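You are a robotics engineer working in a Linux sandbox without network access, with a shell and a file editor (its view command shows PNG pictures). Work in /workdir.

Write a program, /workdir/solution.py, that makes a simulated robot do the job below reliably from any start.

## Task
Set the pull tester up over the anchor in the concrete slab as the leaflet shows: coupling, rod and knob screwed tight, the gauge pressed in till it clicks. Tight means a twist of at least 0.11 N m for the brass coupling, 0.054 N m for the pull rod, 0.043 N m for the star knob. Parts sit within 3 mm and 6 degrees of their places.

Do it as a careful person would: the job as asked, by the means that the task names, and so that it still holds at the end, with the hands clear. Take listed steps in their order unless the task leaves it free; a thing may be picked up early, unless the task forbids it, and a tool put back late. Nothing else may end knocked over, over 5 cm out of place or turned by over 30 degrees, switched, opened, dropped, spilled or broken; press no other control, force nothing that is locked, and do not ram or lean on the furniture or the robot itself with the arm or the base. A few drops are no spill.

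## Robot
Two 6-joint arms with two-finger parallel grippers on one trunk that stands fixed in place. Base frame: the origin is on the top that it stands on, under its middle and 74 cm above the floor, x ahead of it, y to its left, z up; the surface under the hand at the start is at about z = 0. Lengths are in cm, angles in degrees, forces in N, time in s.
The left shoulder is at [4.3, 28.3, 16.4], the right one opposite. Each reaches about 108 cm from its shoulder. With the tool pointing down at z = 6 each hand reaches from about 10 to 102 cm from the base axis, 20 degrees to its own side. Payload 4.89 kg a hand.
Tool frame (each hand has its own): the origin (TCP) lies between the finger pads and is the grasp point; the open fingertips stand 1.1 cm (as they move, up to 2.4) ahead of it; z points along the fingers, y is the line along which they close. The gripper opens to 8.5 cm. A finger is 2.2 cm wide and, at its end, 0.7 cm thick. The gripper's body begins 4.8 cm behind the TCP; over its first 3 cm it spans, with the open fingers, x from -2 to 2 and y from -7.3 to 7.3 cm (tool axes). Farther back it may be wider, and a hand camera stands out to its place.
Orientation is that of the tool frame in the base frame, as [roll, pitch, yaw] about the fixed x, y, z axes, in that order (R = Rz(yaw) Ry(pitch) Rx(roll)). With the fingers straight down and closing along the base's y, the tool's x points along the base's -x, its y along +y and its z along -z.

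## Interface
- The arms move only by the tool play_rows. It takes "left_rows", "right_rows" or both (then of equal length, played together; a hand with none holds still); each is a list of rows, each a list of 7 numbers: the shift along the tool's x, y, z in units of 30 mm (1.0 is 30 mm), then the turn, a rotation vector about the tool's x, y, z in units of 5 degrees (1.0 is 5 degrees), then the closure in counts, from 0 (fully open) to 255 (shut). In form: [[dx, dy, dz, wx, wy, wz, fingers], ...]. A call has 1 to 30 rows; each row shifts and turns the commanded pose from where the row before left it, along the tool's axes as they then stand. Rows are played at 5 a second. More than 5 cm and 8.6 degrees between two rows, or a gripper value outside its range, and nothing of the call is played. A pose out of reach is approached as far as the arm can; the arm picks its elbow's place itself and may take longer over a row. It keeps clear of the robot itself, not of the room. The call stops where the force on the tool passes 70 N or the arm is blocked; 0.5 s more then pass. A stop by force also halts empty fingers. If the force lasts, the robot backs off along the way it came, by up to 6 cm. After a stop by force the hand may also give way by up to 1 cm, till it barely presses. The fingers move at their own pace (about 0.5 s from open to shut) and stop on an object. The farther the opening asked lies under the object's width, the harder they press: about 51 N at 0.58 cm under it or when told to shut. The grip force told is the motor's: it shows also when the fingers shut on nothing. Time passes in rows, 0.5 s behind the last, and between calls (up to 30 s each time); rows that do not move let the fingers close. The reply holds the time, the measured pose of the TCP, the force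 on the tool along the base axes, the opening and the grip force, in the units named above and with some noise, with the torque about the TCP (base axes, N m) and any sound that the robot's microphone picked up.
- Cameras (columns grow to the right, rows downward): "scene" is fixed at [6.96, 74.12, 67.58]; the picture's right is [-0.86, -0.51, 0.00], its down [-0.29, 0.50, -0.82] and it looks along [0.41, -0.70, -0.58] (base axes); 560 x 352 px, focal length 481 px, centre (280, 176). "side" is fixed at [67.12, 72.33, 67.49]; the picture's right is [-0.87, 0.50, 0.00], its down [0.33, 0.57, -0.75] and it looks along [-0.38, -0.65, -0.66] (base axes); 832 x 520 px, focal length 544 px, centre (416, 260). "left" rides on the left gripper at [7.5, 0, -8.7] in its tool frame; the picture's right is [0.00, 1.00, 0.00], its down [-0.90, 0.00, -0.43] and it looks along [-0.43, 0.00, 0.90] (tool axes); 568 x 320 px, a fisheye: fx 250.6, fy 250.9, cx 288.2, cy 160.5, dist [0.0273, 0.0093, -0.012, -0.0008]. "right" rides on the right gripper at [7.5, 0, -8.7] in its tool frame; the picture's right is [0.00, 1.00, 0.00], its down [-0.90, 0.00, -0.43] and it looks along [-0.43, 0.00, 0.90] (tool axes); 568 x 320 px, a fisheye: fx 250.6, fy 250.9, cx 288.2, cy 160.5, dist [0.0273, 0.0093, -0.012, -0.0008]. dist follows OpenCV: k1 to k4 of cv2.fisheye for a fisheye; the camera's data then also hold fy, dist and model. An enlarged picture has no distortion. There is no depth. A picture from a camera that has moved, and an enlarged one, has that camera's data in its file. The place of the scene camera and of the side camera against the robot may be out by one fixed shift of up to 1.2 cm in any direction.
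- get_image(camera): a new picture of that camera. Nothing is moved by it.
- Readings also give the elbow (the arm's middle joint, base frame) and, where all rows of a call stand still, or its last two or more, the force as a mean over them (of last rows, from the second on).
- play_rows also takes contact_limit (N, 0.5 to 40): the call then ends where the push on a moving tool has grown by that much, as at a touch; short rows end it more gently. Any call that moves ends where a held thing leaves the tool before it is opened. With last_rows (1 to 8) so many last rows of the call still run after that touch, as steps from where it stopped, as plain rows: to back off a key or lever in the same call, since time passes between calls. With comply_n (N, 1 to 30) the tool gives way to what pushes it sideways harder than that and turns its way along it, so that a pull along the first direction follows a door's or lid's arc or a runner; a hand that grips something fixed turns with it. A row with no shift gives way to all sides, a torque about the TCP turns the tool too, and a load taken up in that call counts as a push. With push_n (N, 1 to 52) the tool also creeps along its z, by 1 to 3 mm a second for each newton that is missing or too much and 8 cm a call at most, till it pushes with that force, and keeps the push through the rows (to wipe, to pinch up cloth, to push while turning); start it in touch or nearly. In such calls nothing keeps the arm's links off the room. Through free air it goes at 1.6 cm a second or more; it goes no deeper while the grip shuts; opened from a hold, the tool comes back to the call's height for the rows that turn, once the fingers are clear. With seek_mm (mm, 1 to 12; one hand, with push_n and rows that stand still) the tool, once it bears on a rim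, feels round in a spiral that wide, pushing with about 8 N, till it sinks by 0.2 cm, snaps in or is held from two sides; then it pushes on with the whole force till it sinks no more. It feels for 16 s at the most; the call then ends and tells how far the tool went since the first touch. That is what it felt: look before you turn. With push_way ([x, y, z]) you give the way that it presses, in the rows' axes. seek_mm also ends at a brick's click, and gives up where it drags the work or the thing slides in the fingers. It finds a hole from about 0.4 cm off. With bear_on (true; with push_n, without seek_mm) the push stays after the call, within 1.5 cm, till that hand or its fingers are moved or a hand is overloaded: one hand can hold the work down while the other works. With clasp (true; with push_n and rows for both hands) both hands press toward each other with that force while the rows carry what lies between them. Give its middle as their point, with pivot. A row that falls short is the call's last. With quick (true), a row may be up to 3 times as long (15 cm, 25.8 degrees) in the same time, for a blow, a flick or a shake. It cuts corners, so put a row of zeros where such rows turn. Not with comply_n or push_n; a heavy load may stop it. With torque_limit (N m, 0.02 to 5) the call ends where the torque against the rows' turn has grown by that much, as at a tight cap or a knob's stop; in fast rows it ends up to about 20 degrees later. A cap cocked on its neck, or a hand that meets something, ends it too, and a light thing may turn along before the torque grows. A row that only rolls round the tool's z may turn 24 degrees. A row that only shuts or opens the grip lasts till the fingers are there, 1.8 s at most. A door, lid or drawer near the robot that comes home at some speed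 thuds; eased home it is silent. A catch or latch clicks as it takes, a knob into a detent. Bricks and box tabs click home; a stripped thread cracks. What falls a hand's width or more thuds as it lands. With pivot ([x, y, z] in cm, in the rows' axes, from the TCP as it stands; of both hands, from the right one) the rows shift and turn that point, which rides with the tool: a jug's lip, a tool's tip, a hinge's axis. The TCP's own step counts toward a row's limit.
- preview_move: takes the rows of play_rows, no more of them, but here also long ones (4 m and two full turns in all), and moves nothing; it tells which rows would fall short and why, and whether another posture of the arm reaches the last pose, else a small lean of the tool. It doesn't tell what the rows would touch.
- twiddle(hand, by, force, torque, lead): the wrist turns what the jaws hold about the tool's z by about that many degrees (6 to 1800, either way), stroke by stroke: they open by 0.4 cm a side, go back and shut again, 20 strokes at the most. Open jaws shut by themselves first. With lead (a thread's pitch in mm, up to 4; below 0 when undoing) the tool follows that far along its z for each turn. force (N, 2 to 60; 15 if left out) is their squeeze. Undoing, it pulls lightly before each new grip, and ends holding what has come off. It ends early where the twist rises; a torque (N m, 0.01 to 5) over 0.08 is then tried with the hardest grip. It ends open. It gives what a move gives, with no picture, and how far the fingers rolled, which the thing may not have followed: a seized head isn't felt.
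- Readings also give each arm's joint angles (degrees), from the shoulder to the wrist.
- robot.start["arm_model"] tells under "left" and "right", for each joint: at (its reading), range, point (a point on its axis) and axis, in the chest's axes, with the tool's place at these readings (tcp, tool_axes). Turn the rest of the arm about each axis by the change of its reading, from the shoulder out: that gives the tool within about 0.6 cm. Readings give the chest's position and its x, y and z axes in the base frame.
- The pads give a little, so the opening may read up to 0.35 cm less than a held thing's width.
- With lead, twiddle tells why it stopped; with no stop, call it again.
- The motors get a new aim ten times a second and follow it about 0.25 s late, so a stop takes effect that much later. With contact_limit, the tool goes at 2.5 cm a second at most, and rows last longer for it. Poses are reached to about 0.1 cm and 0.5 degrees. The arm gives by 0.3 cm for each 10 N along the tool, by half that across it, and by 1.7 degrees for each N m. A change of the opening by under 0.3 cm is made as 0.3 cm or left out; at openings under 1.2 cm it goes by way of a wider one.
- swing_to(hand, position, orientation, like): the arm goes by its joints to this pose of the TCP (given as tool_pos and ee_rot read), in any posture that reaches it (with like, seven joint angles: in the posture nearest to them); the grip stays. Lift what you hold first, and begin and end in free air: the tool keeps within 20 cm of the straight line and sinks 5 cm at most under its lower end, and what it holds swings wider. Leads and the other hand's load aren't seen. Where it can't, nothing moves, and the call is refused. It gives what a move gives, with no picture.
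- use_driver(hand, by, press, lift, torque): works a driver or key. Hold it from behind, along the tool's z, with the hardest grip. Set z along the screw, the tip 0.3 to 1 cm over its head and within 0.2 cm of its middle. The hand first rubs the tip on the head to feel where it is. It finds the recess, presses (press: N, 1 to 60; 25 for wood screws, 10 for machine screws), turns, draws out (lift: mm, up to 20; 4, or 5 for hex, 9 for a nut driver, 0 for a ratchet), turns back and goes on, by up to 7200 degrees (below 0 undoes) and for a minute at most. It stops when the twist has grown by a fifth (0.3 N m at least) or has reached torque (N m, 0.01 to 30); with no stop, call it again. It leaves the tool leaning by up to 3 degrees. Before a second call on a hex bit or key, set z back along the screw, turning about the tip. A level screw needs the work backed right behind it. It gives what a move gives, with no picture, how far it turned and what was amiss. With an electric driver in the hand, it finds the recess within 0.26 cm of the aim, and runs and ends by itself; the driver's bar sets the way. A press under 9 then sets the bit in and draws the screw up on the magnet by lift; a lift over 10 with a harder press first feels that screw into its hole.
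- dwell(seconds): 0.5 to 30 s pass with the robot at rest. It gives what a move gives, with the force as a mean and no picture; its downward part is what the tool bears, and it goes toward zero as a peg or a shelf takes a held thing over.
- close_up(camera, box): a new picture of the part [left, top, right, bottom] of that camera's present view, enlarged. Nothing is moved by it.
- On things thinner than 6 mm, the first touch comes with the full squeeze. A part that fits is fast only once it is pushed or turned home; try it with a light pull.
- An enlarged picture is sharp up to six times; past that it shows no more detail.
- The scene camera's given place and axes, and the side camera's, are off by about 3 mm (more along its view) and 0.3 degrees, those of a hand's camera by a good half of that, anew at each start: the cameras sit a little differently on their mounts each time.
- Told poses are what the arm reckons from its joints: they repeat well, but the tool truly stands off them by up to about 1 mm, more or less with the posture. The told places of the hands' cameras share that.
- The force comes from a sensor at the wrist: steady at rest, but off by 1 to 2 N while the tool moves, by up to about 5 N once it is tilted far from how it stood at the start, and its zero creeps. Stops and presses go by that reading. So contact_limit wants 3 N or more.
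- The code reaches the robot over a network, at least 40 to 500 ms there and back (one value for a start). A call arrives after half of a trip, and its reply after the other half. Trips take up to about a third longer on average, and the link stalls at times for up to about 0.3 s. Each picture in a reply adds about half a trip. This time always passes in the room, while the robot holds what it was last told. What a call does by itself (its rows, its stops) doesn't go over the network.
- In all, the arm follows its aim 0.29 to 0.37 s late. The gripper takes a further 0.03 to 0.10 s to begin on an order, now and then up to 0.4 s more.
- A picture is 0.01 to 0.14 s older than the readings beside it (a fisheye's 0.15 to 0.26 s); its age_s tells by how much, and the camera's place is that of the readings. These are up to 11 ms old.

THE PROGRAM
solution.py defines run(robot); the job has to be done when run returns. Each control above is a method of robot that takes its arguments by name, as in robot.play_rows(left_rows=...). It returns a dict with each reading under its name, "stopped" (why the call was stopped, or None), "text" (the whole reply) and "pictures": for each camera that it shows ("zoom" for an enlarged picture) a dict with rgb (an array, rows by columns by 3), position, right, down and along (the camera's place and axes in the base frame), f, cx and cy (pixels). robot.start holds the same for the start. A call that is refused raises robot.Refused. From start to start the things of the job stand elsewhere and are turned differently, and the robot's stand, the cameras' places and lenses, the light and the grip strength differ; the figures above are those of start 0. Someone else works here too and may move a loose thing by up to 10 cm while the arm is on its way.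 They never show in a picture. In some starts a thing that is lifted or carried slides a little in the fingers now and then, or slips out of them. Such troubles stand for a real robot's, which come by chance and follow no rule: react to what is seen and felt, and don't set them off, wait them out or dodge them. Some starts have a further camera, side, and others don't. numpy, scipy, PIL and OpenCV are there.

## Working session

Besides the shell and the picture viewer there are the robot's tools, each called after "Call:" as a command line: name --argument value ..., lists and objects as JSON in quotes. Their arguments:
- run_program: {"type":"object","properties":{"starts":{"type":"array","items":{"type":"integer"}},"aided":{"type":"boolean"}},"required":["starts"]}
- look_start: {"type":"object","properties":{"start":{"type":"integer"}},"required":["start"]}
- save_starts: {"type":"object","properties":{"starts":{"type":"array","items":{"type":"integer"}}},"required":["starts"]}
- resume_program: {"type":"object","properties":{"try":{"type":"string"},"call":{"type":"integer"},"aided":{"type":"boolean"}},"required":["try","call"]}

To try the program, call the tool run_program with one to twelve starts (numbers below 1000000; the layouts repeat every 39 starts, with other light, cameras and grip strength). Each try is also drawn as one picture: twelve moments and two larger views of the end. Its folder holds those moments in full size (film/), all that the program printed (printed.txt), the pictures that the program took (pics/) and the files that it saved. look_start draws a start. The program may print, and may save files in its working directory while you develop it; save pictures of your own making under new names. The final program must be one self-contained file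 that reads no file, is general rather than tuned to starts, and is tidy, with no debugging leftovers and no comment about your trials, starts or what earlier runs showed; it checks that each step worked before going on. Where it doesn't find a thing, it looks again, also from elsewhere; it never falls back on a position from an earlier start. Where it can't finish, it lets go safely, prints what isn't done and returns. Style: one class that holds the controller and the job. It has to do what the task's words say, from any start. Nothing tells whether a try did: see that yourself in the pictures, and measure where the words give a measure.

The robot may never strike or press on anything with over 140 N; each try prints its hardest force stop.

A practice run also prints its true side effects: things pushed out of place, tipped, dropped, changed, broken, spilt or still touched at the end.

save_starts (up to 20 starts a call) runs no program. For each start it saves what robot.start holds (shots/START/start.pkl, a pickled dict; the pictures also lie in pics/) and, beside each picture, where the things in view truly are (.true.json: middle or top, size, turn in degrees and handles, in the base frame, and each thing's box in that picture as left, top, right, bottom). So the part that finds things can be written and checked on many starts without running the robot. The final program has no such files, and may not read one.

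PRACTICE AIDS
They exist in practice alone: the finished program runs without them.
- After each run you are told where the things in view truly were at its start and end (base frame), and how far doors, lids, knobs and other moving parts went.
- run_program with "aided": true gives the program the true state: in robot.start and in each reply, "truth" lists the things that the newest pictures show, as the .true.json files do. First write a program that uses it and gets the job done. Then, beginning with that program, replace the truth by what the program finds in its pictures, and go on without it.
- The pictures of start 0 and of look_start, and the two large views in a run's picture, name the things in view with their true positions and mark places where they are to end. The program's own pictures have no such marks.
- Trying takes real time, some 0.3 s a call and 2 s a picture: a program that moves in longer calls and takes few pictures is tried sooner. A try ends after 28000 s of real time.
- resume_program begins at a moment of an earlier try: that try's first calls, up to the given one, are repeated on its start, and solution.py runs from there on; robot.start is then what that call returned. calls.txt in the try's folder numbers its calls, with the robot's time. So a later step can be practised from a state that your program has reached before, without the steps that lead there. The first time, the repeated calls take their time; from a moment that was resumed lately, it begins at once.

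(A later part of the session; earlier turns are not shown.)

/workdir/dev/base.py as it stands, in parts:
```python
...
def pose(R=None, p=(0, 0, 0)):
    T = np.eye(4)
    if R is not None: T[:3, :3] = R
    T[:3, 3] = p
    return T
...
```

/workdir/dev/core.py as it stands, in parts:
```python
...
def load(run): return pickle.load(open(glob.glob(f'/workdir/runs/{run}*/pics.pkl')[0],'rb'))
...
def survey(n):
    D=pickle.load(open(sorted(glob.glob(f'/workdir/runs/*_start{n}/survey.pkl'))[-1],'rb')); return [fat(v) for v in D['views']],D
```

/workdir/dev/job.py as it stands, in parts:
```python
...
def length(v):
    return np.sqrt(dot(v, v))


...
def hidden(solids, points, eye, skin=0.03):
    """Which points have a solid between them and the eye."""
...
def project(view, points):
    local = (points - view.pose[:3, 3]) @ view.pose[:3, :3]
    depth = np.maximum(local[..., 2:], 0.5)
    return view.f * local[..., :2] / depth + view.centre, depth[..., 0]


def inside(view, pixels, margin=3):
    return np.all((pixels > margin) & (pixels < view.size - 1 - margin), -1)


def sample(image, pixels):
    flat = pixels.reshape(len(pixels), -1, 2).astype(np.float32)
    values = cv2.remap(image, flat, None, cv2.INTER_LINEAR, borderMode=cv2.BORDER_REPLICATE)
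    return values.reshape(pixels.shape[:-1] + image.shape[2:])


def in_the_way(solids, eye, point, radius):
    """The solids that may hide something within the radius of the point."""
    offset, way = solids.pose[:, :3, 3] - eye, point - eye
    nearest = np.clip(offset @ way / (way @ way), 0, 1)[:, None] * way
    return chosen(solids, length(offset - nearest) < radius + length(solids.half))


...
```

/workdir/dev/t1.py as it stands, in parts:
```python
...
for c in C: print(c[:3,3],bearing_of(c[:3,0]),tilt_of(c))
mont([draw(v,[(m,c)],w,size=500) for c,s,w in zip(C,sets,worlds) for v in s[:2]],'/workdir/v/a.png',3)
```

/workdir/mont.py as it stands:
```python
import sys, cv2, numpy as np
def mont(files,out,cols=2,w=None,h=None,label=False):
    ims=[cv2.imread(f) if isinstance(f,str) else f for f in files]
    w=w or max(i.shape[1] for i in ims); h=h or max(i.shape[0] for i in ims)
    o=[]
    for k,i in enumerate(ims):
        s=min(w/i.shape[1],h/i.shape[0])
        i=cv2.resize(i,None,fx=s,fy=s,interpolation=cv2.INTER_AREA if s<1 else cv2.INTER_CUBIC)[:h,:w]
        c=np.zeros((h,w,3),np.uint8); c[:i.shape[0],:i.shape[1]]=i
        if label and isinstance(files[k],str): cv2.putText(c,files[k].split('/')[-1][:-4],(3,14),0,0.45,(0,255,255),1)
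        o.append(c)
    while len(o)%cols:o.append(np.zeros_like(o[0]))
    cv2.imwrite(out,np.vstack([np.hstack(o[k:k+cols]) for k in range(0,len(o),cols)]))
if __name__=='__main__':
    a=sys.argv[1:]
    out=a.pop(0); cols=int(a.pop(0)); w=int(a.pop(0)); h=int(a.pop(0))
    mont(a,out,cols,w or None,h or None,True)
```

Call:
run_program --starts '[0,1,2,4,5,6,7,8,9,10]'

```text
start 0: the program ran to its end; ended at 59 s after 34 calls; force stops 0; side effects: none; picture: runs/013_start0/film.png
truly, at the start (base frame, cm): tester leg middle [47.9, 22.6, 3.2], turned 68.0 degrees; tester leg middle [48.2, 18.3, 3.2], turned 48.0 degrees; tester leg middle [46.5, 27.5, 3.2], turned -60.0 degrees; tester bridge middle [20.6, 20.2, 2.2], turned -144.0 degrees; load cell middle [22.9, -14.1, 1.9], turned -118.0 degrees; thrust bearing middle [8.8, -19.2, 0.6], turned -56.0 degrees; hardened washer middle [33.3, -32.6, 2.5], turned -90.0 degrees; brass coupling middle [26.6, -38.5, 1.7], turned 124.0 degrees; pull rod middle [40.3, -18.4, 7.1], turned -90.0 degrees; star knob middle [38.4, -39.5, 1.6], turned -1.0 degrees; force gauge middle [49.3, -2.9, 2.0], turned -27.0 degrees; pull tester leaflet middle [61.4, 27.5, 13.3], turned -92.0 degrees; gauge holder middle [32.5, -26.0, 1.4], turned -90.0 degrees; leg and bridge holder middle [30.9, 27.3, 1.5], turned -78.0 degrees
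truly, at the end (base frame, cm): tester leg middle [47.9, 22.6, 3.2], turned 68.0 degrees; tester leg middle [48.2, 18.3, 3.2], turned 48.0 degrees; tester leg middle [46.5, 27.5, 3.2], turned -60.0 degrees; tester bridge middle [20.6, 20.2, 2.2], turned -144.0 degrees; load cell middle [22.9, -14.1, 1.9], turned -118.0 degrees; thrust bearing middle [8.8, -19.2, 0.6], turned -56.0 degrees; hardened washer middle [33.3, -32.6, 2.5], turned -90.0 degrees; brass coupling middle [26.6, -38.5, 1.7], turned 124.0 degrees; pull rod middle [40.3, -18.4, 7.1], turned -90.0 degrees; star knob middle [38.4, -39.5, 1.6], turned -1.0 degrees; force gauge middle [49.3, -2.9, 2.0], turned -27.0 degrees; leg and bridge holder middle [30.9, 27.3, 1.5], turned -78.0 degrees
rrrrrrrrrrrrrrr 58 2

start 1: the program ran to its end; ended at 39 s after 34 calls; force stops 0; side effects: none; picture: runs/013_start1/film.png
truly, at the start (base frame, cm): tester leg middle [13.0, 7.0, 3.2], turned -115.0 degrees; tester leg middle [43.7, 41.1, 3.2], turned -167.0 degrees; tester leg middle [32.2, 20.9, 0.9], turned -179.0 degrees; tester bridge middle [27.0, 44.2, 2.0], turned -157.0 degrees; load cell middle [25.5, -7.8, 1.4], turned -23.0 degrees; thrust bearing middle [20.1, -34.8, 0.6], turned -70.0 degrees; hardened washer middle [33.3, -27.6, 2.5], turned -90.0 degrees; brass coupling middle [45.1, 2.7, 1.7], turned -156.0 degrees; pull rod middle [40.3, -13.4, 7.1], turned -90.0 degrees; star knob middle [22.9, -25.7, 3.0], turned -79.0 degrees; force gauge middle [48.9, -6.2, 2.0], turned 149.0 degrees; pull tester leaflet middle [60.6, 31.0, 13.3], turned -92.0 degrees; gauge holder middle [32.5, -21.0, 1.4], turned -90.0 degrees; leg and bridge holder middle [26.5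, 33.2, 1.5], turned -98.0 degrees
truly, at the end (base frame, cm): tester leg middle [13.0, 7.0, 3.2], turned -115.0 degrees; tester leg middle [43.7, 41.1, 3.2], turned -167.0 degrees; tester leg middle [32.2, 20.9, 0.9], turned -179.0 degrees; tester bridge middle [27.0, 44.2, 2.0], turned -157.0 degrees; load cell middle [25.5, -7.8, 1.4], turned -23.0 degrees; hardened washer middle [33.3, -27.6, 2.5], turned -90.0 degrees; brass coupling middle [45.1, 2.7, 1.7], turned -156.0 degrees; pull rod middle [40.3, -13.4, 7.1], turned -90.0 degrees; star knob middle [22.9, -25.7, 3.0], turned -79.0 degrees; force gauge middle [48.9, -6.2, 2.0], turned 149.0 degrees; leg and bridge holder middle [26.5, 33.2, 1.5], turned -98.0 degrees
rrrrrrrrrrrrrrr 39 1

start 2: the program ran to its end; ended at 41 s after 34 calls; force stops 0; side effects: none; picture: runs/013_start2/film.png
truly, at the start (base frame, cm): tester leg middle [22.8, 14.8, 3.2], turned 64.0 degrees; tester leg middle [46.9, 4.0, 3.2], turned -146.0 degrees; tester leg middle [33.0, 37.6, 3.2], turned 13.0 degrees; tester bridge middle [26.3, 23.9, 2.5], turned -173.0 degrees; load cell middle [35.7, -40.5, 2.0], turned 87.0 degrees; thrust bearing middle [12.4, -1.9, 0.6], turned -171.0 degrees; hardened washer middle [36.1, -32.6, 2.5], turned -90.0 degrees; brass coupling middle [21.5, -26.8, 1.4], turned -85.0 degrees; pull rod middle [43.1, -18.4, 7.1], turned -90.0 degrees; star knob middle [24.3, -42.4, 1.6], turned 75.0 degrees; force gauge middle [44.4, -11.1, 2.0], turned 161.0 degrees; pull tester leaflet middle [60.0, 25.3, 13.3], turned -90.0 degrees; leg and bridge holder middle [35.9, 25.0, 1.5], turned -93.0 degrees
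truly, at the end (base frame, cm): tester leg middle [22.8, 14.8, 3.2], turned 64.0 degrees; tester leg middle [46.9, 4.0, 3.2], turned -146.0 degrees; tester leg middle [33.0, 37.6, 3.2], turned 13.0 degrees; tester bridge middle [26.3, 23.9, 2.5], turned -173.0 degrees; load cell middle [35.7, -40.5, 2.0], turned 87.0 degrees; thrust bearing middle [12.4, -1.9, 0.6], turned -171.0 degrees; hardened washer middle [36.1, -32.6, 2.5], turned -90.0 degrees; brass coupling middle [21.5, -26.8, 1.4], turned -85.0 degrees; pull rod middle [43.1, -18.4, 7.1], turned -90.0 degrees; star knob middle [24.3, -42.4, 1.6], turned 75.0 degrees; force gauge middle [44.4, -11.1, 2.0], turned 161.0 degrees; leg and bridge holder middle [35.9, 25.0, 1.5], turned -93.0 degrees
rrrrrrrrrrrrrrr 41 1

start 4: the program ran to its end; ended at 45 s after 34 calls; force stops 0; side effects: none; picture: runs/013_start4/film.png
truly, at the start (base frame, cm): tester leg middle [43.3, -10.5, 3.2], turned 144.0 degrees; tester leg middle [11.5, 0.0, 3.2], turned -178.0 degrees; tester leg middle [36.5, 10.7, 3.2], turned 97.0 degrees; tester bridge middle [9.5, 18.6, 2.1], turned 166.0 degrees; load cell middle [41.5, -25.0, 1.4], turned 90.0 degrees; thrust bearing middle [11.1, -13.2, 0.6], turned 92.0 degrees; hardened washer middle [28.3, -37.6, 2.5], turned -90.0 degrees; brass coupling middle [39.5, -42.7, 1.7], turned -61.0 degrees; pull rod middle [35.3, -23.4, 7.1], turned -90.0 degrees; star knob middle [12.2, -23.0, 1.6], turned -17.0 degrees; force gauge middle [31.8, -43.3, 1.6], turned 109.0 degrees; pull tester leaflet middle [56.8, 18.8, 13.3], turned -91.0 degrees; gauge holder middle [27.5, -31.0, 1.4], turned -90.0 degrees
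truly, at the end (base frame, cm): tester leg middle [43.3, -10.5, 3.2], turned 144.0 degrees; tester leg middle [11.5, 0.0, 3.2], turned -178.0 degrees; tester leg middle [36.5, 10.7, 3.2], turned 97.0 degrees; tester bridge middle [9.5, 18.6, 2.1], turned 166.0 degrees; load cell middle [41.5, -25.0, 1.4], turned 90.0 degrees; thrust bearing middle [11.1, -13.2, 0.6], turned 92.0 degrees; hardened washer middle [28.3, -37.6, 2.5], turned -90.0 degrees; brass coupling middle [39.5, -42.7, 1.7], turned -61.0 degrees; pull rod middle [35.3, -23.4, 7.1], turned -90.0 degrees; star knob middle [12.2, -23.0, 1.6], turned -17.0 degrees; force gauge middle [31.8, -43.3, 1.6], turned 109.0 degrees; leg and bridge holder middle [20.4, 22.0, 1.5], turned -68.0 degrees
rrrrrrrrrrrrrrr 45 1

start 5: the program ran to its end; ended at 46 s after 34 calls; force stops 0; side effects: none; picture: runs/013_start5/film.png
truly, at the start (base frame, cm): tester leg middle [44.8, -0.6, 3.2], turned 43.0 degrees; tester leg middle [32.7, 19.4, 1.1], turned 139.0 degrees; tester leg middle [41.5, 12.7, 3.2], turned -99.0 degrees; tester bridge middle [19.0, 31.9, 2.5], turned 85.0 degrees; load cell middle [28.5, -36.6, 1.4], turned -7.0 degrees; thrust bearing middle [16.5, -25.6, 2.0], turned 49.0 degrees; hardened washer middle [23.7, -25.4, 2.5], turned -99.0 degrees; brass coupling middle [38.6, -0.4, 1.7], turned -25.0 degrees; pull rod middle [32.9, -12.5, 7.1], turned -99.0 degrees; star knob middle [14.7, -12.8, 3.0], turned -45.0 degrees; force gauge middle [24.3, -16.1, 3.4], turned 29.0 degrees; pull tester leaflet middle [54.6, 37.0, 13.3], turned -92.0 degrees; gauge holder middle [24.0, -18.8, 1.4], turned -99.0 degrees
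truly, at the end (base frame, cm): tester leg middle [44.8, -0.6, 3.2], turned 43.0 degrees; tester leg middle [32.7, 19.4, 1.1], turned 139.0 degrees; tester leg middle [41.5, 12.7, 3.2], turned -99.0 degrees; tester bridge middle [19.0, 31.9, 2.5], turned 85.0 degrees; load cell middle [28.5, -36.6, 1.4], turned -7.0 degrees; thrust bearing middle [16.5, -25.6, 2.0], turned 49.0 degrees; hardened washer middle [23.7, -25.4, 2.5], turned -99.0 degrees; brass coupling middle [38.6, -0.4, 1.7], turned -25.0 degrees; pull rod middle [32.9, -12.5, 7.1], turned -99.0 degrees; star knob middle [14.7, -12.8, 3.0], turned -45.0 degrees; force gauge middle [24.3, -16.1, 3.4], turned 29.0 degrees; leg and bridge holder middle [23.8, 28.7, 1.5], turned -79.0 degrees; pull tester leaflet middle [54.6, 37.0, 13.3], turned -92.0 degrees
rrrrrrrrrrrrrrr 46 1

start 6: the program ran to its end; ended at 53 s after 35 calls; force stops 0; side effects: none; picture: runs/013_start6/film.png
truly, at the start (base frame, cm): tester leg middle [30.2, 38.1, 3.2], turned -4.0 degrees; tester leg middle [44.6, -2.8, 3.2], turned -144.0 degrees; tester leg middle [34.9, 19.2, 3.2], turned 57.0 degrees; tester bridge middle [5.0, 15.1, 2.0], turned 158.0 degrees; load cell middle [15.9, -21.7, 2.8], turned -86.0 degrees; thrust bearing middle [4.4, -18.8, 0.6], turned -97.0 degrees; hardened washer middle [24.2, -32.6, 2.5], turned -86.0 degrees; brass coupling middle [34.4, -2.9, 1.7], turned 138.0 degrees; pull rod middle [30.3, -18.0, 7.1], turned -86.0 degrees; star knob middle [25.6, -39.8, 1.6], turned -75.0 degrees; force gauge middle [38.7, -18.1, 2.0], turned -179.0 degrees; pull tester leaflet middle [51.4, 26.5, 13.3], turned -90.0 degrees; gauge holder middle [23.0, -26.1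, 1.4], turned -86.0 degrees
truly, at the end (base frame, cm): tester leg middle [30.2, 38.1, 3.2], turned -4.0 degrees; tester leg middle [44.6, -2.8, 3.2], turned -144.0 degrees; tester leg middle [34.9, 19.2, 3.2], turned 57.0 degrees; tester bridge middle [5.0, 15.1, 2.0], turned 158.0 degrees; load cell middle [15.9, -21.7, 2.8], turned -86.0 degrees; thrust bearing middle [4.4, -18.8, 0.6], turned -97.0 degrees; hardened washer middle [24.2, -32.6, 2.5], turned -86.0 degrees; brass coupling middle [34.4, -2.9, 1.7], turned 138.0 degrees; pull rod middle [30.3, -18.0, 7.1], turned -86.0 degrees; star knob middle [25.6, -39.8, 1.6], turned -75.0 degrees; force gauge middle [38.7, -18.1, 2.0], turned -179.0 degrees; leg and bridge holder middle [14.9, 23.3, 1.5], turned -71.0 degrees
rrlllllllllllll 53 2

start 7: the program ran to its end; ended at 38 s after 34 calls; force stops 0; side effects: none; picture: runs/013_start7/film.png
truly, at the start (base frame, cm): tester leg middle [43.3, 36.3, 3.2], turned -164.0 degrees; tester leg middle [44.3, 7.2, 3.2], turned -7.0 degrees; tester leg middle [37.4, 27.6, 3.2], turned 73.0 degrees; tester bridge middle [9.9, 21.3, 2.4], turned -106.0 degrees; load cell middle [41.1, -5.6, 1.4], turned -106.0 degrees; thrust bearing middle [30.2, -38.3, 2.0], turned 83.0 degrees; hardened washer middle [38.6, -35.1, 2.5], turned -63.0 degrees; brass coupling middle [29.1, -17.9, 1.7], turned 67.0 degrees; pull rod middle [38.5, -19.2, 7.1], turned -63.0 degrees; star knob middle [12.8, -18.4, 1.6], turned -112.0 degrees; force gauge middle [48.2, -25.3, 2.4], turned 119.0 degrees; pull tester leaflet middle [56.2, 31.0, 13.3], turned -90.0 degrees; gauge holder middle [34.9, -29.5, 1.4], turned -63.0 degrees
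truly, at the end (base frame, cm): tester leg middle [43.3, 36.3, 3.2], turned -164.0 degrees; tester leg middle [44.3, 7.2, 3.2], turned -7.0 degrees; tester leg middle [37.4, 27.6, 3.2], turned 73.0 degrees; tester bridge middle [9.9, 21.3, 2.4], turned -106.0 degrees; load cell middle [41.1, -5.6, 1.4], turned -106.0 degrees; thrust bearing middle [30.2, -38.3, 2.0], turned 83.0 degrees; hardened washer middle [38.6, -35.1, 2.5], turned -63.0 degrees; brass coupling middle [29.1, -17.9, 1.7], turned 67.0 degrees; pull rod middle [38.5, -19.2, 7.1], turned -63.0 degrees; star knob middle [12.8, -18.4, 1.6], turned -112.0 degrees; force gauge middle [48.2, -25.3, 2.4], turned 119.0 degrees; leg and bridge holder middle [20.0, 23.1, 1.5], turned -78.0 degrees
rrrrrrrrrrrrrrr 38 1

start 8: the program ran to its end; ended at 49 s after 33 calls; force stops 0; side effects: none; picture: runs/013_start8/film.png
truly, at the start (base frame, cm): tester leg middle [36.8, 30.0, 3.2], turned 122.0 degrees; tester leg middle [8.1, 21.1, 3.2], turned 169.0 degrees; tester leg middle [35.8, 6.8, 3.2], turned -51.0 degrees; tester bridge middle [19.7, 27.4, 2.5], turned 85.0 degrees; load cell middle [6.5, -11.6, 1.4], turned -125.0 degrees; thrust bearing middle [0.0, -28.2, 0.6], turned 97.0 degrees; hardened washer middle [21.1, -30.5, 2.5], turned -90.0 degrees; brass coupling middle [19.9, -41.2, 1.7], turned 135.0 degrees; pull rod middle [28.1, -16.3, 7.1], turned -90.0 degrees; star knob middle [39.1, -31.8, 1.6], turned 100.0 degrees; force gauge middle [34.3, -1.3, 2.0], turned 129.0 degrees; pull tester leaflet middle [51.4, 26.5, 13.3], turned -90.0 degrees; leg and bridge holder middle [23.4, 27.0, 1.5], turned -95.0 degrees
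truly, at the end (base frame, cm): tester leg middle [36.8, 30.0, 3.2], turned 122.0 degrees; tester leg middle [8.1, 21.1, 3.2], turned 169.0 degrees; tester leg middle [35.8, 6.8, 3.2], turned -51.0 degrees; tester bridge middle [19.7, 27.4, 2.5], turned 85.0 degrees; load cell middle [6.5, -11.6, 1.4], turned -125.0 degrees; thrust bearing middle [0.0, -28.2, 0.6], turned 97.0 degrees; hardened washer middle [21.1, -30.5, 2.5], turned -90.0 degrees; brass coupling middle [19.9, -41.2, 1.7], turned 135.0 degrees; pull rod middle [28.1, -16.3, 7.1], turned -90.0 degrees; star knob middle [39.1, -31.8, 1.6], turned 100.0 degrees; force gauge middle [34.3, -1.3, 2.0], turned 129.0 degrees; leg and bridge holder middle [23.4, 27.0, 1.5], turned -95.0 degrees
rrlllllllllllll 48 2

start 9: the program ran to its end; ended at 51 s after 34 calls; force stops 0; side effects: none; picture: runs/013_start9/film.png
truly, at the start (base frame, cm): tester leg middle [45.2, 28.3, 3.2], turned 135.0 degrees; tester leg middle [37.6, 12.3, 3.2], turned 133.0 degrees; tester leg middle [48.7, 0.5, 3.2], turned 96.0 degrees; tester bridge middle [19.5, 14.1, 2.5], turned 109.0 degrees; load cell middle [20.4, -34.2, 2.8], turned -162.0 degrees; thrust bearing middle [16.7, -3.1, 0.6], turned -177.0 degrees; hardened washer middle [31.6, -40.0, 2.5], turned -84.0 degrees; brass coupling middle [49.8, -19.3, 1.7], turned 115.0 degrees; pull rod middle [37.0, -25.1, 7.1], turned -84.0 degrees; star knob middle [47.0, -12.7, 1.6], turned 172.0 degrees; force gauge middle [46.6, -36.2, 2.0], turned 17.0 degrees; pull tester leaflet middle [61.4, 21.5, 13.3], turned -90.0 degrees; leg and bridge holder middle [21.0, 15.0, 1.5], turned -56.0 degrees; gauge holder middle [30.1, -33.5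, 1.4], turned -84.0 degrees
truly, at the end (base frame, cm): tester leg middle [45.2, 28.3, 3.2], turned 135.0 degrees; tester leg middle [37.6, 12.3, 3.2], turned 133.0 degrees; tester leg middle [48.7, 0.5, 3.2], turned 96.0 degrees; tester bridge middle [19.5, 14.1, 2.5], turned 109.0 degrees; load cell middle [20.4, -34.2, 2.8], turned -162.0 degrees; thrust bearing middle [16.7, -3.1, 0.6], turned -177.0 degrees; hardened washer middle [31.6, -40.0, 2.5], turned -84.0 degrees; brass coupling middle [49.8, -19.3, 1.7], turned 115.0 degrees; pull rod middle [37.0, -25.1, 7.1], turned -84.0 degrees; star knob middle [47.0, -12.7, 1.6], turned 172.0 degrees; force gauge middle [46.6, -36.2, 2.0], turned 17.0 degrees; leg and bridge holder middle [21.0, 15.0, 1.5], turned -56.0 degrees
rrrrrrrrrrrrrrr 50 1

start 10: the program ran to its end; ended at 57 s after 35 calls; force stops 0; side effects: none; picture: runs/013_start10/film.png
truly, at the start (base frame, cm): tester leg middle [24.7, 14.0, 3.2], turned -30.0 degrees; tester leg middle [35.8, 38.4, 3.2], turned 106.0 degrees; tester leg middle [34.4, 32.8, 3.2], turned -175.0 degrees; tester bridge middle [7.2, 20.1, 1.8], turned 49.0 degrees; load cell middle [26.8, -43.7, 2.8], turned -73.0 degrees; thrust bearing middle [38.0, -7.5, 0.6], turned -75.0 degrees; hardened washer middle [34.4, -34.9, 2.5], turned -67.0 degrees; brass coupling middle [26.7, -15.2, 1.4], turned -179.0 degrees; pull rod middle [35.2, -19.1, 7.1], turned -67.0 degrees; star knob middle [7.4, -18.9, 1.6], turned -84.0 degrees; force gauge middle [8.4, -7.8, 2.0], turned 12.0 degrees; pull tester leaflet middle [49.4, 22.3, 13.3], turned -92.0 degrees; gauge holder middle [31.0, -29.2, 1.4], turned -67.0 degrees
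truly, at the end (base frame, cm): tester leg middle [24.7, 14.0, 3.2], turned -30.0 degrees; tester leg middle [35.8, 38.4, 3.2], turned 106.0 degrees; tester leg middle [34.4, 32.8, 3.2], turned -175.0 degrees; tester bridge middle [7.2, 20.1, 1.8], turned 49.0 degrees; load cell middle [26.8, -43.7, 2.8], turned -73.0 degrees; thrust bearing middle [38.0, -7.5, 0.6], turned -75.0 degrees; hardened washer middle [34.4, -34.9, 2.5], turned -67.0 degrees; brass coupling middle [26.7, -15.2, 1.4], turned -179.0 degrees; pull rod middle [35.2, -19.1, 7.1], turned -67.0 degrees; star knob middle [7.4, -18.9, 1.6], turned -84.0 degrees; force gauge middle [8.4, -7.8, 2.0], turned 12.0 degrees; leg and bridge holder middle [21.1, 25.7, 1.5], turned -95.0 degrees
rrlllllllllllll 56 2
```

Call:
run_program --starts '[11,12,13,14,15,16,17,18,19]'

```text
start 11: the program ran to its end; ended at 54 s after 35 calls; force stops 0; side effects: none; picture: runs/014_start11/film.png
truly, at the start (base frame, cm): tester leg middle [46.8, 22.2, 3.2], turned 97.0 degrees; tester leg middle [46.0, 11.9, 3.2], turned -128.0 degrees; tester leg middle [46.4, 17.6, 3.2], turned 22.0 degrees; tester bridge middle [22.1, 37.5, 2.3], turned -9.0 degrees; load cell middle [17.6, 15.2, 1.4], turned -58.0 degrees; thrust bearing middle [27.1, -31.3, 0.6], turned -138.0 degrees; hardened washer middle [32.5, -21.0, 2.5], turned -89.0 degrees; brass coupling middle [27.2, -16.2, 3.1], turned 37.0 degrees; pull rod middle [39.2, -6.6, 7.1], turned -89.0 degrees; star knob middle [48.4, -13.9, 1.6], turned 131.0 degrees; force gauge middle [45.8, -31.3, 2.0], turned -139.0 degrees; pull tester leaflet middle [60.6, 29.6, 13.3], turned -86.0 degrees; gauge holder middle [31.5, -14.4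, 1.4], turned -89.0 degrees; leg and bridge holder middle [33.3, 37.1, 1.5], turned -104.0 degrees
truly, at the end (base frame, cm): tester leg middle [46.8, 22.2, 3.2], turned 97.0 degrees; tester leg middle [46.0, 11.9, 3.2], turned -128.0 degrees; tester leg middle [46.4, 17.6, 3.2], turned 22.0 degrees; tester bridge middle [22.1, 37.5, 2.3], turned -9.0 degrees; load cell middle [17.6, 15.2, 1.4], turned -58.0 degrees; thrust bearing middle [27.1, -31.3, 0.6], turned -138.0 degrees; hardened washer middle [32.5, -21.0, 2.5], turned -89.0 degrees; brass coupling middle [27.2, -16.2, 3.1], turned 37.0 degrees; pull rod middle [39.2, -6.6, 7.1], turned -89.0 degrees; star knob middle [48.4, -13.9, 1.6], turned 131.0 degrees; force gauge middle [45.8, -31.3, 2.0], turned -139.0 degrees; leg and bridge holder middle [33.3, 37.1, 1.5], turned -104.0 degrees
rrrrrrrrrrrrrrr 53 2

start 12: the program ran to its end; ended at 41 s after 34 calls; force stops 0; side effects: none; picture: runs/014_start12/film.png
truly, at the start (base frame, cm): tester leg middle [42.2, 33.2, 3.2], turned -31.0 degrees; tester leg middle [22.2, 37.5, 3.2], turned -10.0 degrees; tester leg middle [49.7, -4.4, 3.2], turned 64.0 degrees; tester bridge middle [13.6, 14.9, 1.9], turned 103.0 degrees; load cell middle [19.4, -37.3, 1.4], turned -59.0 degrees; thrust bearing middle [14.6, -8.6, 0.6], turned 74.0 degrees; hardened washer middle [32.6, -30.8, 2.5], turned -88.0 degrees; brass coupling middle [45.8, -30.4, 1.7], turned 83.0 degrees; pull rod middle [39.0, -16.3, 7.1], turned -88.0 degrees; star knob middle [34.9, -42.0, 1.6], turned 113.0 degrees; force gauge middle [32.1, -16.9, 3.4], turned 97.0 degrees; pull tester leaflet middle [58.5, 25.4, 13.3], turned -90.0 degrees
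truly, at the end (base frame, cm): tester leg middle [42.2, 33.2, 3.2], turned -31.0 degrees; tester leg middle [22.2, 37.5, 3.2], turned -10.0 degrees; tester leg middle [49.7, -4.4, 3.2], turned 64.0 degrees; tester bridge middle [13.6, 14.9, 1.9], turned 103.0 degrees; load cell middle [19.4, -37.3, 1.4], turned -59.0 degrees; thrust bearing middle [14.6, -8.6, 0.6], turned 74.0 degrees; hardened washer middle [32.6, -30.8, 2.5], turned -88.0 degrees; brass coupling middle [45.8, -30.4, 1.7], turned 83.0 degrees; pull rod middle [39.0, -16.3, 7.1], turned -88.0 degrees; star knob middle [34.9, -42.0, 1.6], turned 113.0 degrees; force gauge middle [32.1, -16.9, 3.4], turned 97.0 degrees; leg and bridge holder middle [26.3, 22.5, 1.5], turned -79.0 degrees
rrrrrrrrrrrrrrr 41 1

start 13: the program ran to its end; ended at 52 s after 34 calls; force stops 0; side effects: none; picture: runs/014_start13/film.png
truly, at the start (base frame, cm): tester leg middle [45.4, -8.5, 3.2], turned 108.0 degrees; tester leg middle [17.2, 2.0, 3.2], turned 146.0 degrees; tester leg middle [34.6, 39.2, 3.2], turned -12.0 degrees; tester bridge middle [23.5, 17.8, 1.1], turned 19.0 degrees; load cell middle [15.5, -30.2, 1.4], turned 137.0 degrees; thrust bearing middle [23.4, -14.4, 1.4], turned 31.0 degrees; hardened washer middle [33.3, -32.6, 2.5], turned -90.0 degrees; brass coupling middle [44.1, -14.2, 1.7], turned 18.0 degrees; pull rod middle [40.3, -18.4, 7.1], turned -90.0 degrees; star knob middle [41.6, -39.8, 1.9], turned -127.0 degrees; force gauge middle [48.1, -23.6, 2.0], turned 172.0 degrees; pull tester leaflet middle [58.8, 20.7, 13.3], turned -90.0 degrees; gauge holder middle [32.5, -26.0, 1.4], turned -90.0 degrees; leg and bridge holder middle [37.1, 24.9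, 1.5], turned -91.0 degrees
truly, at the end (base frame, cm): tester leg middle [45.4, -8.5, 3.2], turned 108.0 degrees; tester leg middle [17.2, 2.0, 3.2], turned 146.0 degrees; tester leg middle [34.6, 39.2, 3.2], turned -12.0 degrees; tester bridge middle [23.5, 17.8, 1.1], turned 19.0 degrees; load cell middle [15.5, -30.2, 1.4], turned 137.0 degrees; thrust bearing middle [23.4, -14.4, 1.4], turned 31.0 degrees; hardened washer middle [33.3, -32.6, 2.5], turned -90.0 degrees; brass coupling middle [44.1, -14.2, 1.7], turned 18.0 degrees; pull rod middle [40.3, -18.4, 7.1], turned -90.0 degrees; star knob middle [41.6, -39.8, 1.9], turned -127.0 degrees; force gauge middle [48.1, -23.6, 2.0], turned 172.0 degrees; leg and bridge holder middle [37.1, 24.9, 1.5], turned -91.0 degrees
rrrrrrrrrrrrrrr 51 1

start 14: the program ran to its end; ended at 47 s after 34 calls; force stops 0; side effects: none; picture: runs/014_start14/film.png
truly, at the start (base frame, cm): tester leg middle [41.7, 45.4, 3.2], turned -135.0 degrees; tester leg middle [18.0, 13.6, 3.2], turned -29.0 degrees; tester leg middle [51.8, 1.7, 3.2], turned -12.0 degrees; tester bridge middle [31.1, 34.4, 2.5], turned -133.0 degrees; load cell middle [16.0, -17.4, 1.4], turned -180.0 degrees; thrust bearing middle [50.3, -34.7, 0.6], turned 19.0 degrees; hardened washer middle [33.3, -27.6, 2.5], turned -90.0 degrees; brass coupling middle [39.7, -7.5, 1.5], turned 73.0 degrees; pull rod middle [40.3, -13.4, 7.1], turned -90.0 degrees; star knob middle [47.1, -26.2, 1.6], turned 82.0 degrees; force gauge middle [46.7, -18.3, 2.0], turned 73.0 degrees; pull tester leaflet middle [59.3, 29.3, 13.3], turned -94.0 degrees; gauge holder middle [32.5, -21.0, 1.4], turned -90.0 degrees; leg and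 bridge holder middle [35.2, 29.9, 1.5], turned -104.0 degrees
truly, at the end (base frame, cm): tester leg middle [41.7, 45.4, 3.2], turned -135.0 degrees; tester leg middle [18.0, 13.6, 3.2], turned -29.0 degrees; tester leg middle [51.8, 1.7, 3.2], turned -12.0 degrees; tester bridge middle [31.1, 34.4, 2.5], turned -133.0 degrees; load cell middle [16.0, -17.4, 1.4], turned -180.0 degrees; thrust bearing middle [50.3, -34.7, 0.6], turned 19.0 degrees; hardened washer middle [33.3, -27.6, 2.5], turned -90.0 degrees; brass coupling middle [39.7, -7.5, 1.5], turned 73.0 degrees; pull rod middle [40.3, -13.4, 7.1], turned -90.0 degrees; star knob middle [47.1, -26.2, 1.6], turned 82.0 degrees; force gauge middle [46.7, -18.3, 2.0], turned 73.0 degrees; leg and bridge holder middle [35.2, 29.9, 1.5], turned -104.0 degrees
rrrrrrrrrrrrrrr 46 1

start 15: the program ran to its end; ended at 45 s after 34 calls; force stops 0; side effects: none; picture: runs/014_start15/film.png
truly, at the start (base frame, cm): tester leg middle [45.8, 12.9, 3.2], turned -175.0 degrees; tester leg middle [41.5, 33.6, 3.2], turned -114.0 degrees; tester leg middle [48.0, 31.9, 3.2], turned 88.0 degrees; tester bridge middle [28.2, 11.0, 2.2], turned -103.0 degrees; load cell middle [15.7, -25.5, 2.0], turned 56.0 degrees; thrust bearing middle [31.6, -17.1, 0.9], turned -99.0 degrees; hardened washer middle [27.5, -38.0, 2.5], turned -93.0 degrees; brass coupling middle [33.7, -46.8, 1.7], turned 57.0 degrees; pull rod middle [35.2, -24.2, 7.1], turned -93.0 degrees; star knob middle [24.8, -30.2, 3.0], turned -64.0 degrees; force gauge middle [48.5, -36.6, 2.0], turned 149.0 degrees; pull tester leaflet middle [61.8, 18.8, 13.3], turned -91.0 degrees; leg and bridge holder middle [30.3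, 20.1, 1.5], turned -92.0 degrees
truly, at the end (base frame, cm): tester leg middle [45.8, 12.9, 3.2], turned -175.0 degrees; tester leg middle [41.5, 33.6, 3.2], turned -114.0 degrees; tester leg middle [48.0, 31.9, 3.2], turned 88.0 degrees; tester bridge middle [28.2, 11.0, 2.2], turned -103.0 degrees; load cell middle [15.7, -25.5, 2.0], turned 56.0 degrees; thrust bearing middle [31.6, -17.1, 0.9], turned -99.0 degrees; hardened washer middle [27.5, -38.0, 2.5], turned -93.0 degrees; brass coupling middle [33.7, -46.8, 1.7], turned 57.0 degrees; pull rod middle [35.2, -24.2, 7.1], turned -93.0 degrees; star knob middle [24.8, -30.2, 3.0], turned -64.0 degrees; force gauge middle [48.5, -36.6, 2.0], turned 149.0 degrees; leg and bridge holder middle [30.3, 20.1, 1.5], turned -92.0 degrees
rrrrrrrrrrrrrrr 45 1

start 16: the program ran to its end; ended at 53 s after 35 calls; force stops 0; side effects: none; picture: runs/014_start16/film.png
truly, at the start (base frame, cm): tester leg middle [46.6, 12.7, 3.2], turned 103.0 degrees; tester leg middle [46.5, 34.7, 3.2], turned 160.0 degrees; tester leg middle [52.1, 12.1, 3.2], turned 34.0 degrees; tester bridge middle [27.8, 26.9, 2.7], turned 34.0 degrees; load cell middle [29.8, -8.7, 2.0], turned -51.0 degrees; thrust bearing middle [38.1, -7.6, 2.0], turned 52.0 degrees; hardened washer middle [42.3, -24.6, 2.5], turned -88.0 degrees; brass coupling middle [47.5, -0.5, 1.7], turned 161.0 degrees; pull rod middle [48.8, -10.1, 7.1], turned -88.0 degrees; star knob middle [16.4, -20.7, 1.6], turned 13.0 degrees; force gauge middle [53.3, -23.3, 1.6], turned -43.0 degrees; pull tester leaflet middle [61.4, 36.5, 13.3], turned -90.0 degrees; gauge holder middle [41.3, -18.0, 1.4], turned -88.0 degrees
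truly, at the end (base frame, cm): tester leg middle [46.6, 12.7, 3.2], turned 103.0 degrees; tester leg middle [46.5, 34.7, 3.2], turned 160.0 degrees; tester leg middle [52.1, 12.1, 3.2], turned 34.0 degrees; tester bridge middle [27.8, 26.9, 2.7], turned 34.0 degrees; load cell middle [29.8, -8.7, 2.0], turned -51.0 degrees; thrust bearing middle [38.1, -7.6, 2.0], turned 52.0 degrees; hardened washer middle [42.3, -24.6, 2.5], turned -88.0 degrees; brass coupling middle [47.5, -0.5, 1.7], turned 161.0 degrees; pull rod middle [48.8, -10.1, 7.1], turned -88.0 degrees; star knob middle [16.4, -20.7, 1.6], turned 13.0 degrees; force gauge middle [53.3, -23.3, 1.6], turned -43.0 degrees; leg and bridge holder middle [27.7, 35.3, 1.5], turned -59.0 degrees
rrrrrrrrrrrrrrr 53 2

start 17: the program ran to its end; ended at 44 s after 34 calls; force stops 0; side effects: none; picture: runs/014_start17/film.png
truly, at the start (base frame, cm): tester leg middle [44.0, 31.7, 3.2], turned -172.0 degrees; tester leg middle [53.9, 5.8, 3.2], turned 111.0 degrees; tester leg middle [24.5, 11.8, 3.2], turned -17.0 degrees; tester bridge middle [22.0, 36.2, 2.0], turned 11.0 degrees; load cell middle [14.5, -22.9, 1.4], turned -119.0 degrees; thrust bearing middle [54.7, -11.3, 0.6], turned -99.0 degrees; hardened washer middle [30.7, -33.6, 2.5], turned -86.0 degrees; brass coupling middle [33.6, -42.4, 1.7], turned 54.0 degrees; pull rod middle [36.6, -18.9, 7.1], turned -86.0 degrees; star knob middle [24.5, -40.7, 1.9], turned 144.0 degrees; force gauge middle [30.0, -19.7, 3.4], turned -157.0 degrees; pull tester leaflet middle [61.2, 30.8, 13.3], turned -92.0 degrees; leg and bridge holder middle [28.1, 26.1, 1.5], turned -82.0 degrees
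truly, at the end (base frame, cm): tester leg middle [44.0, 31.7, 3.2], turned -172.0 degrees; tester leg middle [53.9, 5.8, 3.2], turned 111.0 degrees; tester leg middle [24.5, 11.8, 3.2], turned -17.0 degrees; tester bridge middle [22.0, 36.2, 2.0], turned 11.0 degrees; load cell middle [14.5, -22.9, 1.4], turned -119.0 degrees; thrust bearing middle [54.7, -11.3, 0.6], turned -99.0 degrees; hardened washer middle [30.7, -33.6, 2.5], turned -86.0 degrees; brass coupling middle [33.6, -42.4, 1.7], turned 54.0 degrees; pull rod middle [36.6, -18.9, 7.1], turned -86.0 degrees; star knob middle [24.5, -40.7, 1.9], turned 144.0 degrees; force gauge middle [30.0, -19.7, 3.4], turned -157.0 degrees; leg and bridge holder middle [28.1, 26.1, 1.5], turned -82.0 degrees
rrrrrrrrrrrrrrr 43 1

start 18: the program ran to its end; ended at 60 s after 35 calls; force stops 0; side effects: none; picture: runs/014_start18/film.png
truly, at the start (base frame, cm): tester leg middle [36.4, 18.0, 3.2], turned 111.0 degrees; tester leg middle [35.1, 31.9, 3.2], turned -173.0 degrees; tester leg middle [41.1, 9.7, 3.2], turned 12.0 degrees; tester bridge middle [13.9, 13.8, 2.5], turned -85.0 degrees; load cell middle [21.5, -27.3, 3.1], turned 36.0 degrees; thrust bearing middle [19.6, -46.3, 1.5], turned 75.0 degrees; hardened washer middle [30.7, -42.8, 2.5], turned -96.0 degrees; brass coupling middle [24.7, -52.5, 1.7], turned -113.0 degrees; pull rod middle [39.1, -29.4, 7.1], turned -96.0 degrees; star knob middle [33.3, -25.9, 3.0], turned 4.0 degrees; force gauge middle [46.7, -44.9, 2.0], turned 117.0 degrees; pull tester leaflet middle [60.8, 18.2, 13.3], turned -89.0 degrees; leg and bridge holder middle [21.2, 16.7, 1.5], turned -64.0 degrees; gauge holder middle [30.6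, -36.2, 1.4], turned -96.0 degrees
truly, at the end (base frame, cm): tester leg middle [36.4, 18.0, 3.2], turned 111.0 degrees; tester leg middle [35.1, 31.9, 3.2], turned -173.0 degrees; tester leg middle [41.1, 9.7, 3.2], turned 12.0 degrees; tester bridge middle [13.9, 13.8, 2.5], turned -85.0 degrees; load cell middle [21.5, -27.3, 3.1], turned 36.0 degrees; thrust bearing middle [19.6, -46.3, 1.5], turned 75.0 degrees; hardened washer middle [30.7, -42.8, 2.5], turned -96.0 degrees; brass coupling middle [24.7, -52.5, 1.7], turned -113.0 degrees; pull rod middle [39.1, -29.4, 7.1], turned -96.0 degrees; star knob middle [33.3, -25.9, 3.0], turned 4.0 degrees; force gauge middle [46.7, -44.9, 2.0], turned 117.0 degrees; leg and bridge holder middle [21.2, 16.7, 1.5], turned -64.0 degrees
rrrrrrrrrrrrrrr 59 2

start 19: the program ran to its end; ended at 42 s after 34 calls; force stops 0; side effects: none; picture: runs/014_start19/film.png
truly, at the start (base frame, cm): tester leg middle [39.8, 24.2, 3.2], turned 159.0 degrees; tester leg middle [42.8, 35.1, 3.2], turned -80.0 degrees; tester leg middle [53.9, 7.8, 3.2], turned 42.0 degrees; tester bridge middle [12.8, 22.4, 1.8], turned -171.0 degrees; load cell middle [21.6, -25.0, 2.0], turned 0.0 degrees; thrust bearing middle [23.3, -38.7, 0.6], turned -155.0 degrees; hardened washer middle [33.9, -29.4, 2.5], turned -91.0 degrees; brass coupling middle [18.8, -13.2, 1.7], turned 80.0 degrees; pull rod middle [41.2, -15.3, 7.1], turned -91.0 degrees; star knob middle [45.6, -28.0, 1.9], turned 81.0 degrees; force gauge middle [49.8, -5.7, 2.0], turned 112.0 degrees; pull tester leaflet middle [61.4, 32.8, 13.3], turned -91.0 degrees; gauge holder middle [33.2, -22.7, 1.4], turned -91.0 degrees
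truly, at the end (base frame, cm): tester leg middle [39.8, 24.2, 3.2], turned 159.0 degrees; tester leg middle [42.8, 35.1, 3.2], turned -80.0 degrees; tester leg middle [53.9, 7.8, 3.2], turned 42.0 degrees; tester bridge middle [12.8, 22.4, 1.8], turned -171.0 degrees; load cell middle [21.6, -25.0, 2.0], turned 0.0 degrees; thrust bearing middle [23.3, -38.7, 0.6], turned -155.0 degrees; hardened washer middle [33.9, -29.4, 2.5], turned -91.0 degrees; brass coupling middle [18.8, -13.2, 1.7], turned 80.0 degrees; pull rod middle [41.2, -15.3, 7.1], turned -91.0 degrees; star knob middle [45.6, -28.0, 1.9], turned 81.0 degrees; force gauge middle [49.8, -5.7, 2.0], turned 112.0 degrees; leg and bridge holder middle [24.6, 30.8, 1.5], turned -85.0 degrees
rrrrrrrrrrrrrrr 42 1
```

```bash
cd /workdir/dev && cat >> core.py <<'EOF'
NAMES={'brass coupling':'coupling','force gauge':'gauge','gauge holder':'rod_holder','hardened washer':'washer','leg and bridge holder':'leg_holder','load cell':'cell','pull rod':'rod','pull tester leaflet':'leaflet','star knob':'knob','tester bridge':'bridge','tester leg':'leg','thrust bearing':'bearing'}
def truths(n):
    out={}
    for f in glob.glob(f'/workdir/shots/{n}/pics/*.true.json'):
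        for t in json.load(open(f))['things']:
            if t['name'] in NAMES: out[(NAMES[t['name']],tuple(t['centre']))]=t
    return [Record(kind=k[0],centre=np.array(k[1]),yaw=t['yaw'],tilt=t['tilt']) for k,t in sorted(out.items())]
def start(n): return pickle.load(open(f'/workdir/shots/{n}/start.pkl','rb'))
EOF
cat > s1.py <<'EOF'
from core import *
ims=[]
for n in map(int,sys.argv[1:]):
    views,D=survey(n); far,right=D['room'][1,0],D['room'][0,1]
    s=7; xs=np.arange(far,far-76,-1/s); ys=np.arange(right+114,right+6,-1/s)
    G=np.stack(np.meshgrid(xs,ys,[1.0],indexing='ij'),-1)[:,:,0]
    best=np.full(G.shape[:2],1e9); im=np.zeros(G.shape,np.uint8)
    for v in views:
        px,d=project(v,G); ok=inside(v,px,1); c=length(px-v.centre)
        H=hidden(in_the_way(v.blockers,v.pose[:3,3],v.pose[:3,3]+46*v.pose[:3,2],30),G[::4,::4].reshape(-1,3),v.pose[:3,3]).reshape(G[::4,::4].shape[:2])
        H=cv2.resize(H.astype(np.uint8),G.shape[1::-1],interpolation=cv2.INTER_NEAREST)>0
        c=c+400*H; k=ok&(c<best); best[k]=c[k]; im[k]=sample(v.rgb,px)[k]
    im=np.ascontiguousarray(im[:,:,::-1]); cv2.putText(im,str(n),(5,25),0,0.9,(0,255,255),2); ims.append(im)
mont(ims,'/workdir/v/a.png',2,756,532)
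EOF
python3 s1.py 4 5 8 11
```

```text
(no output)
```

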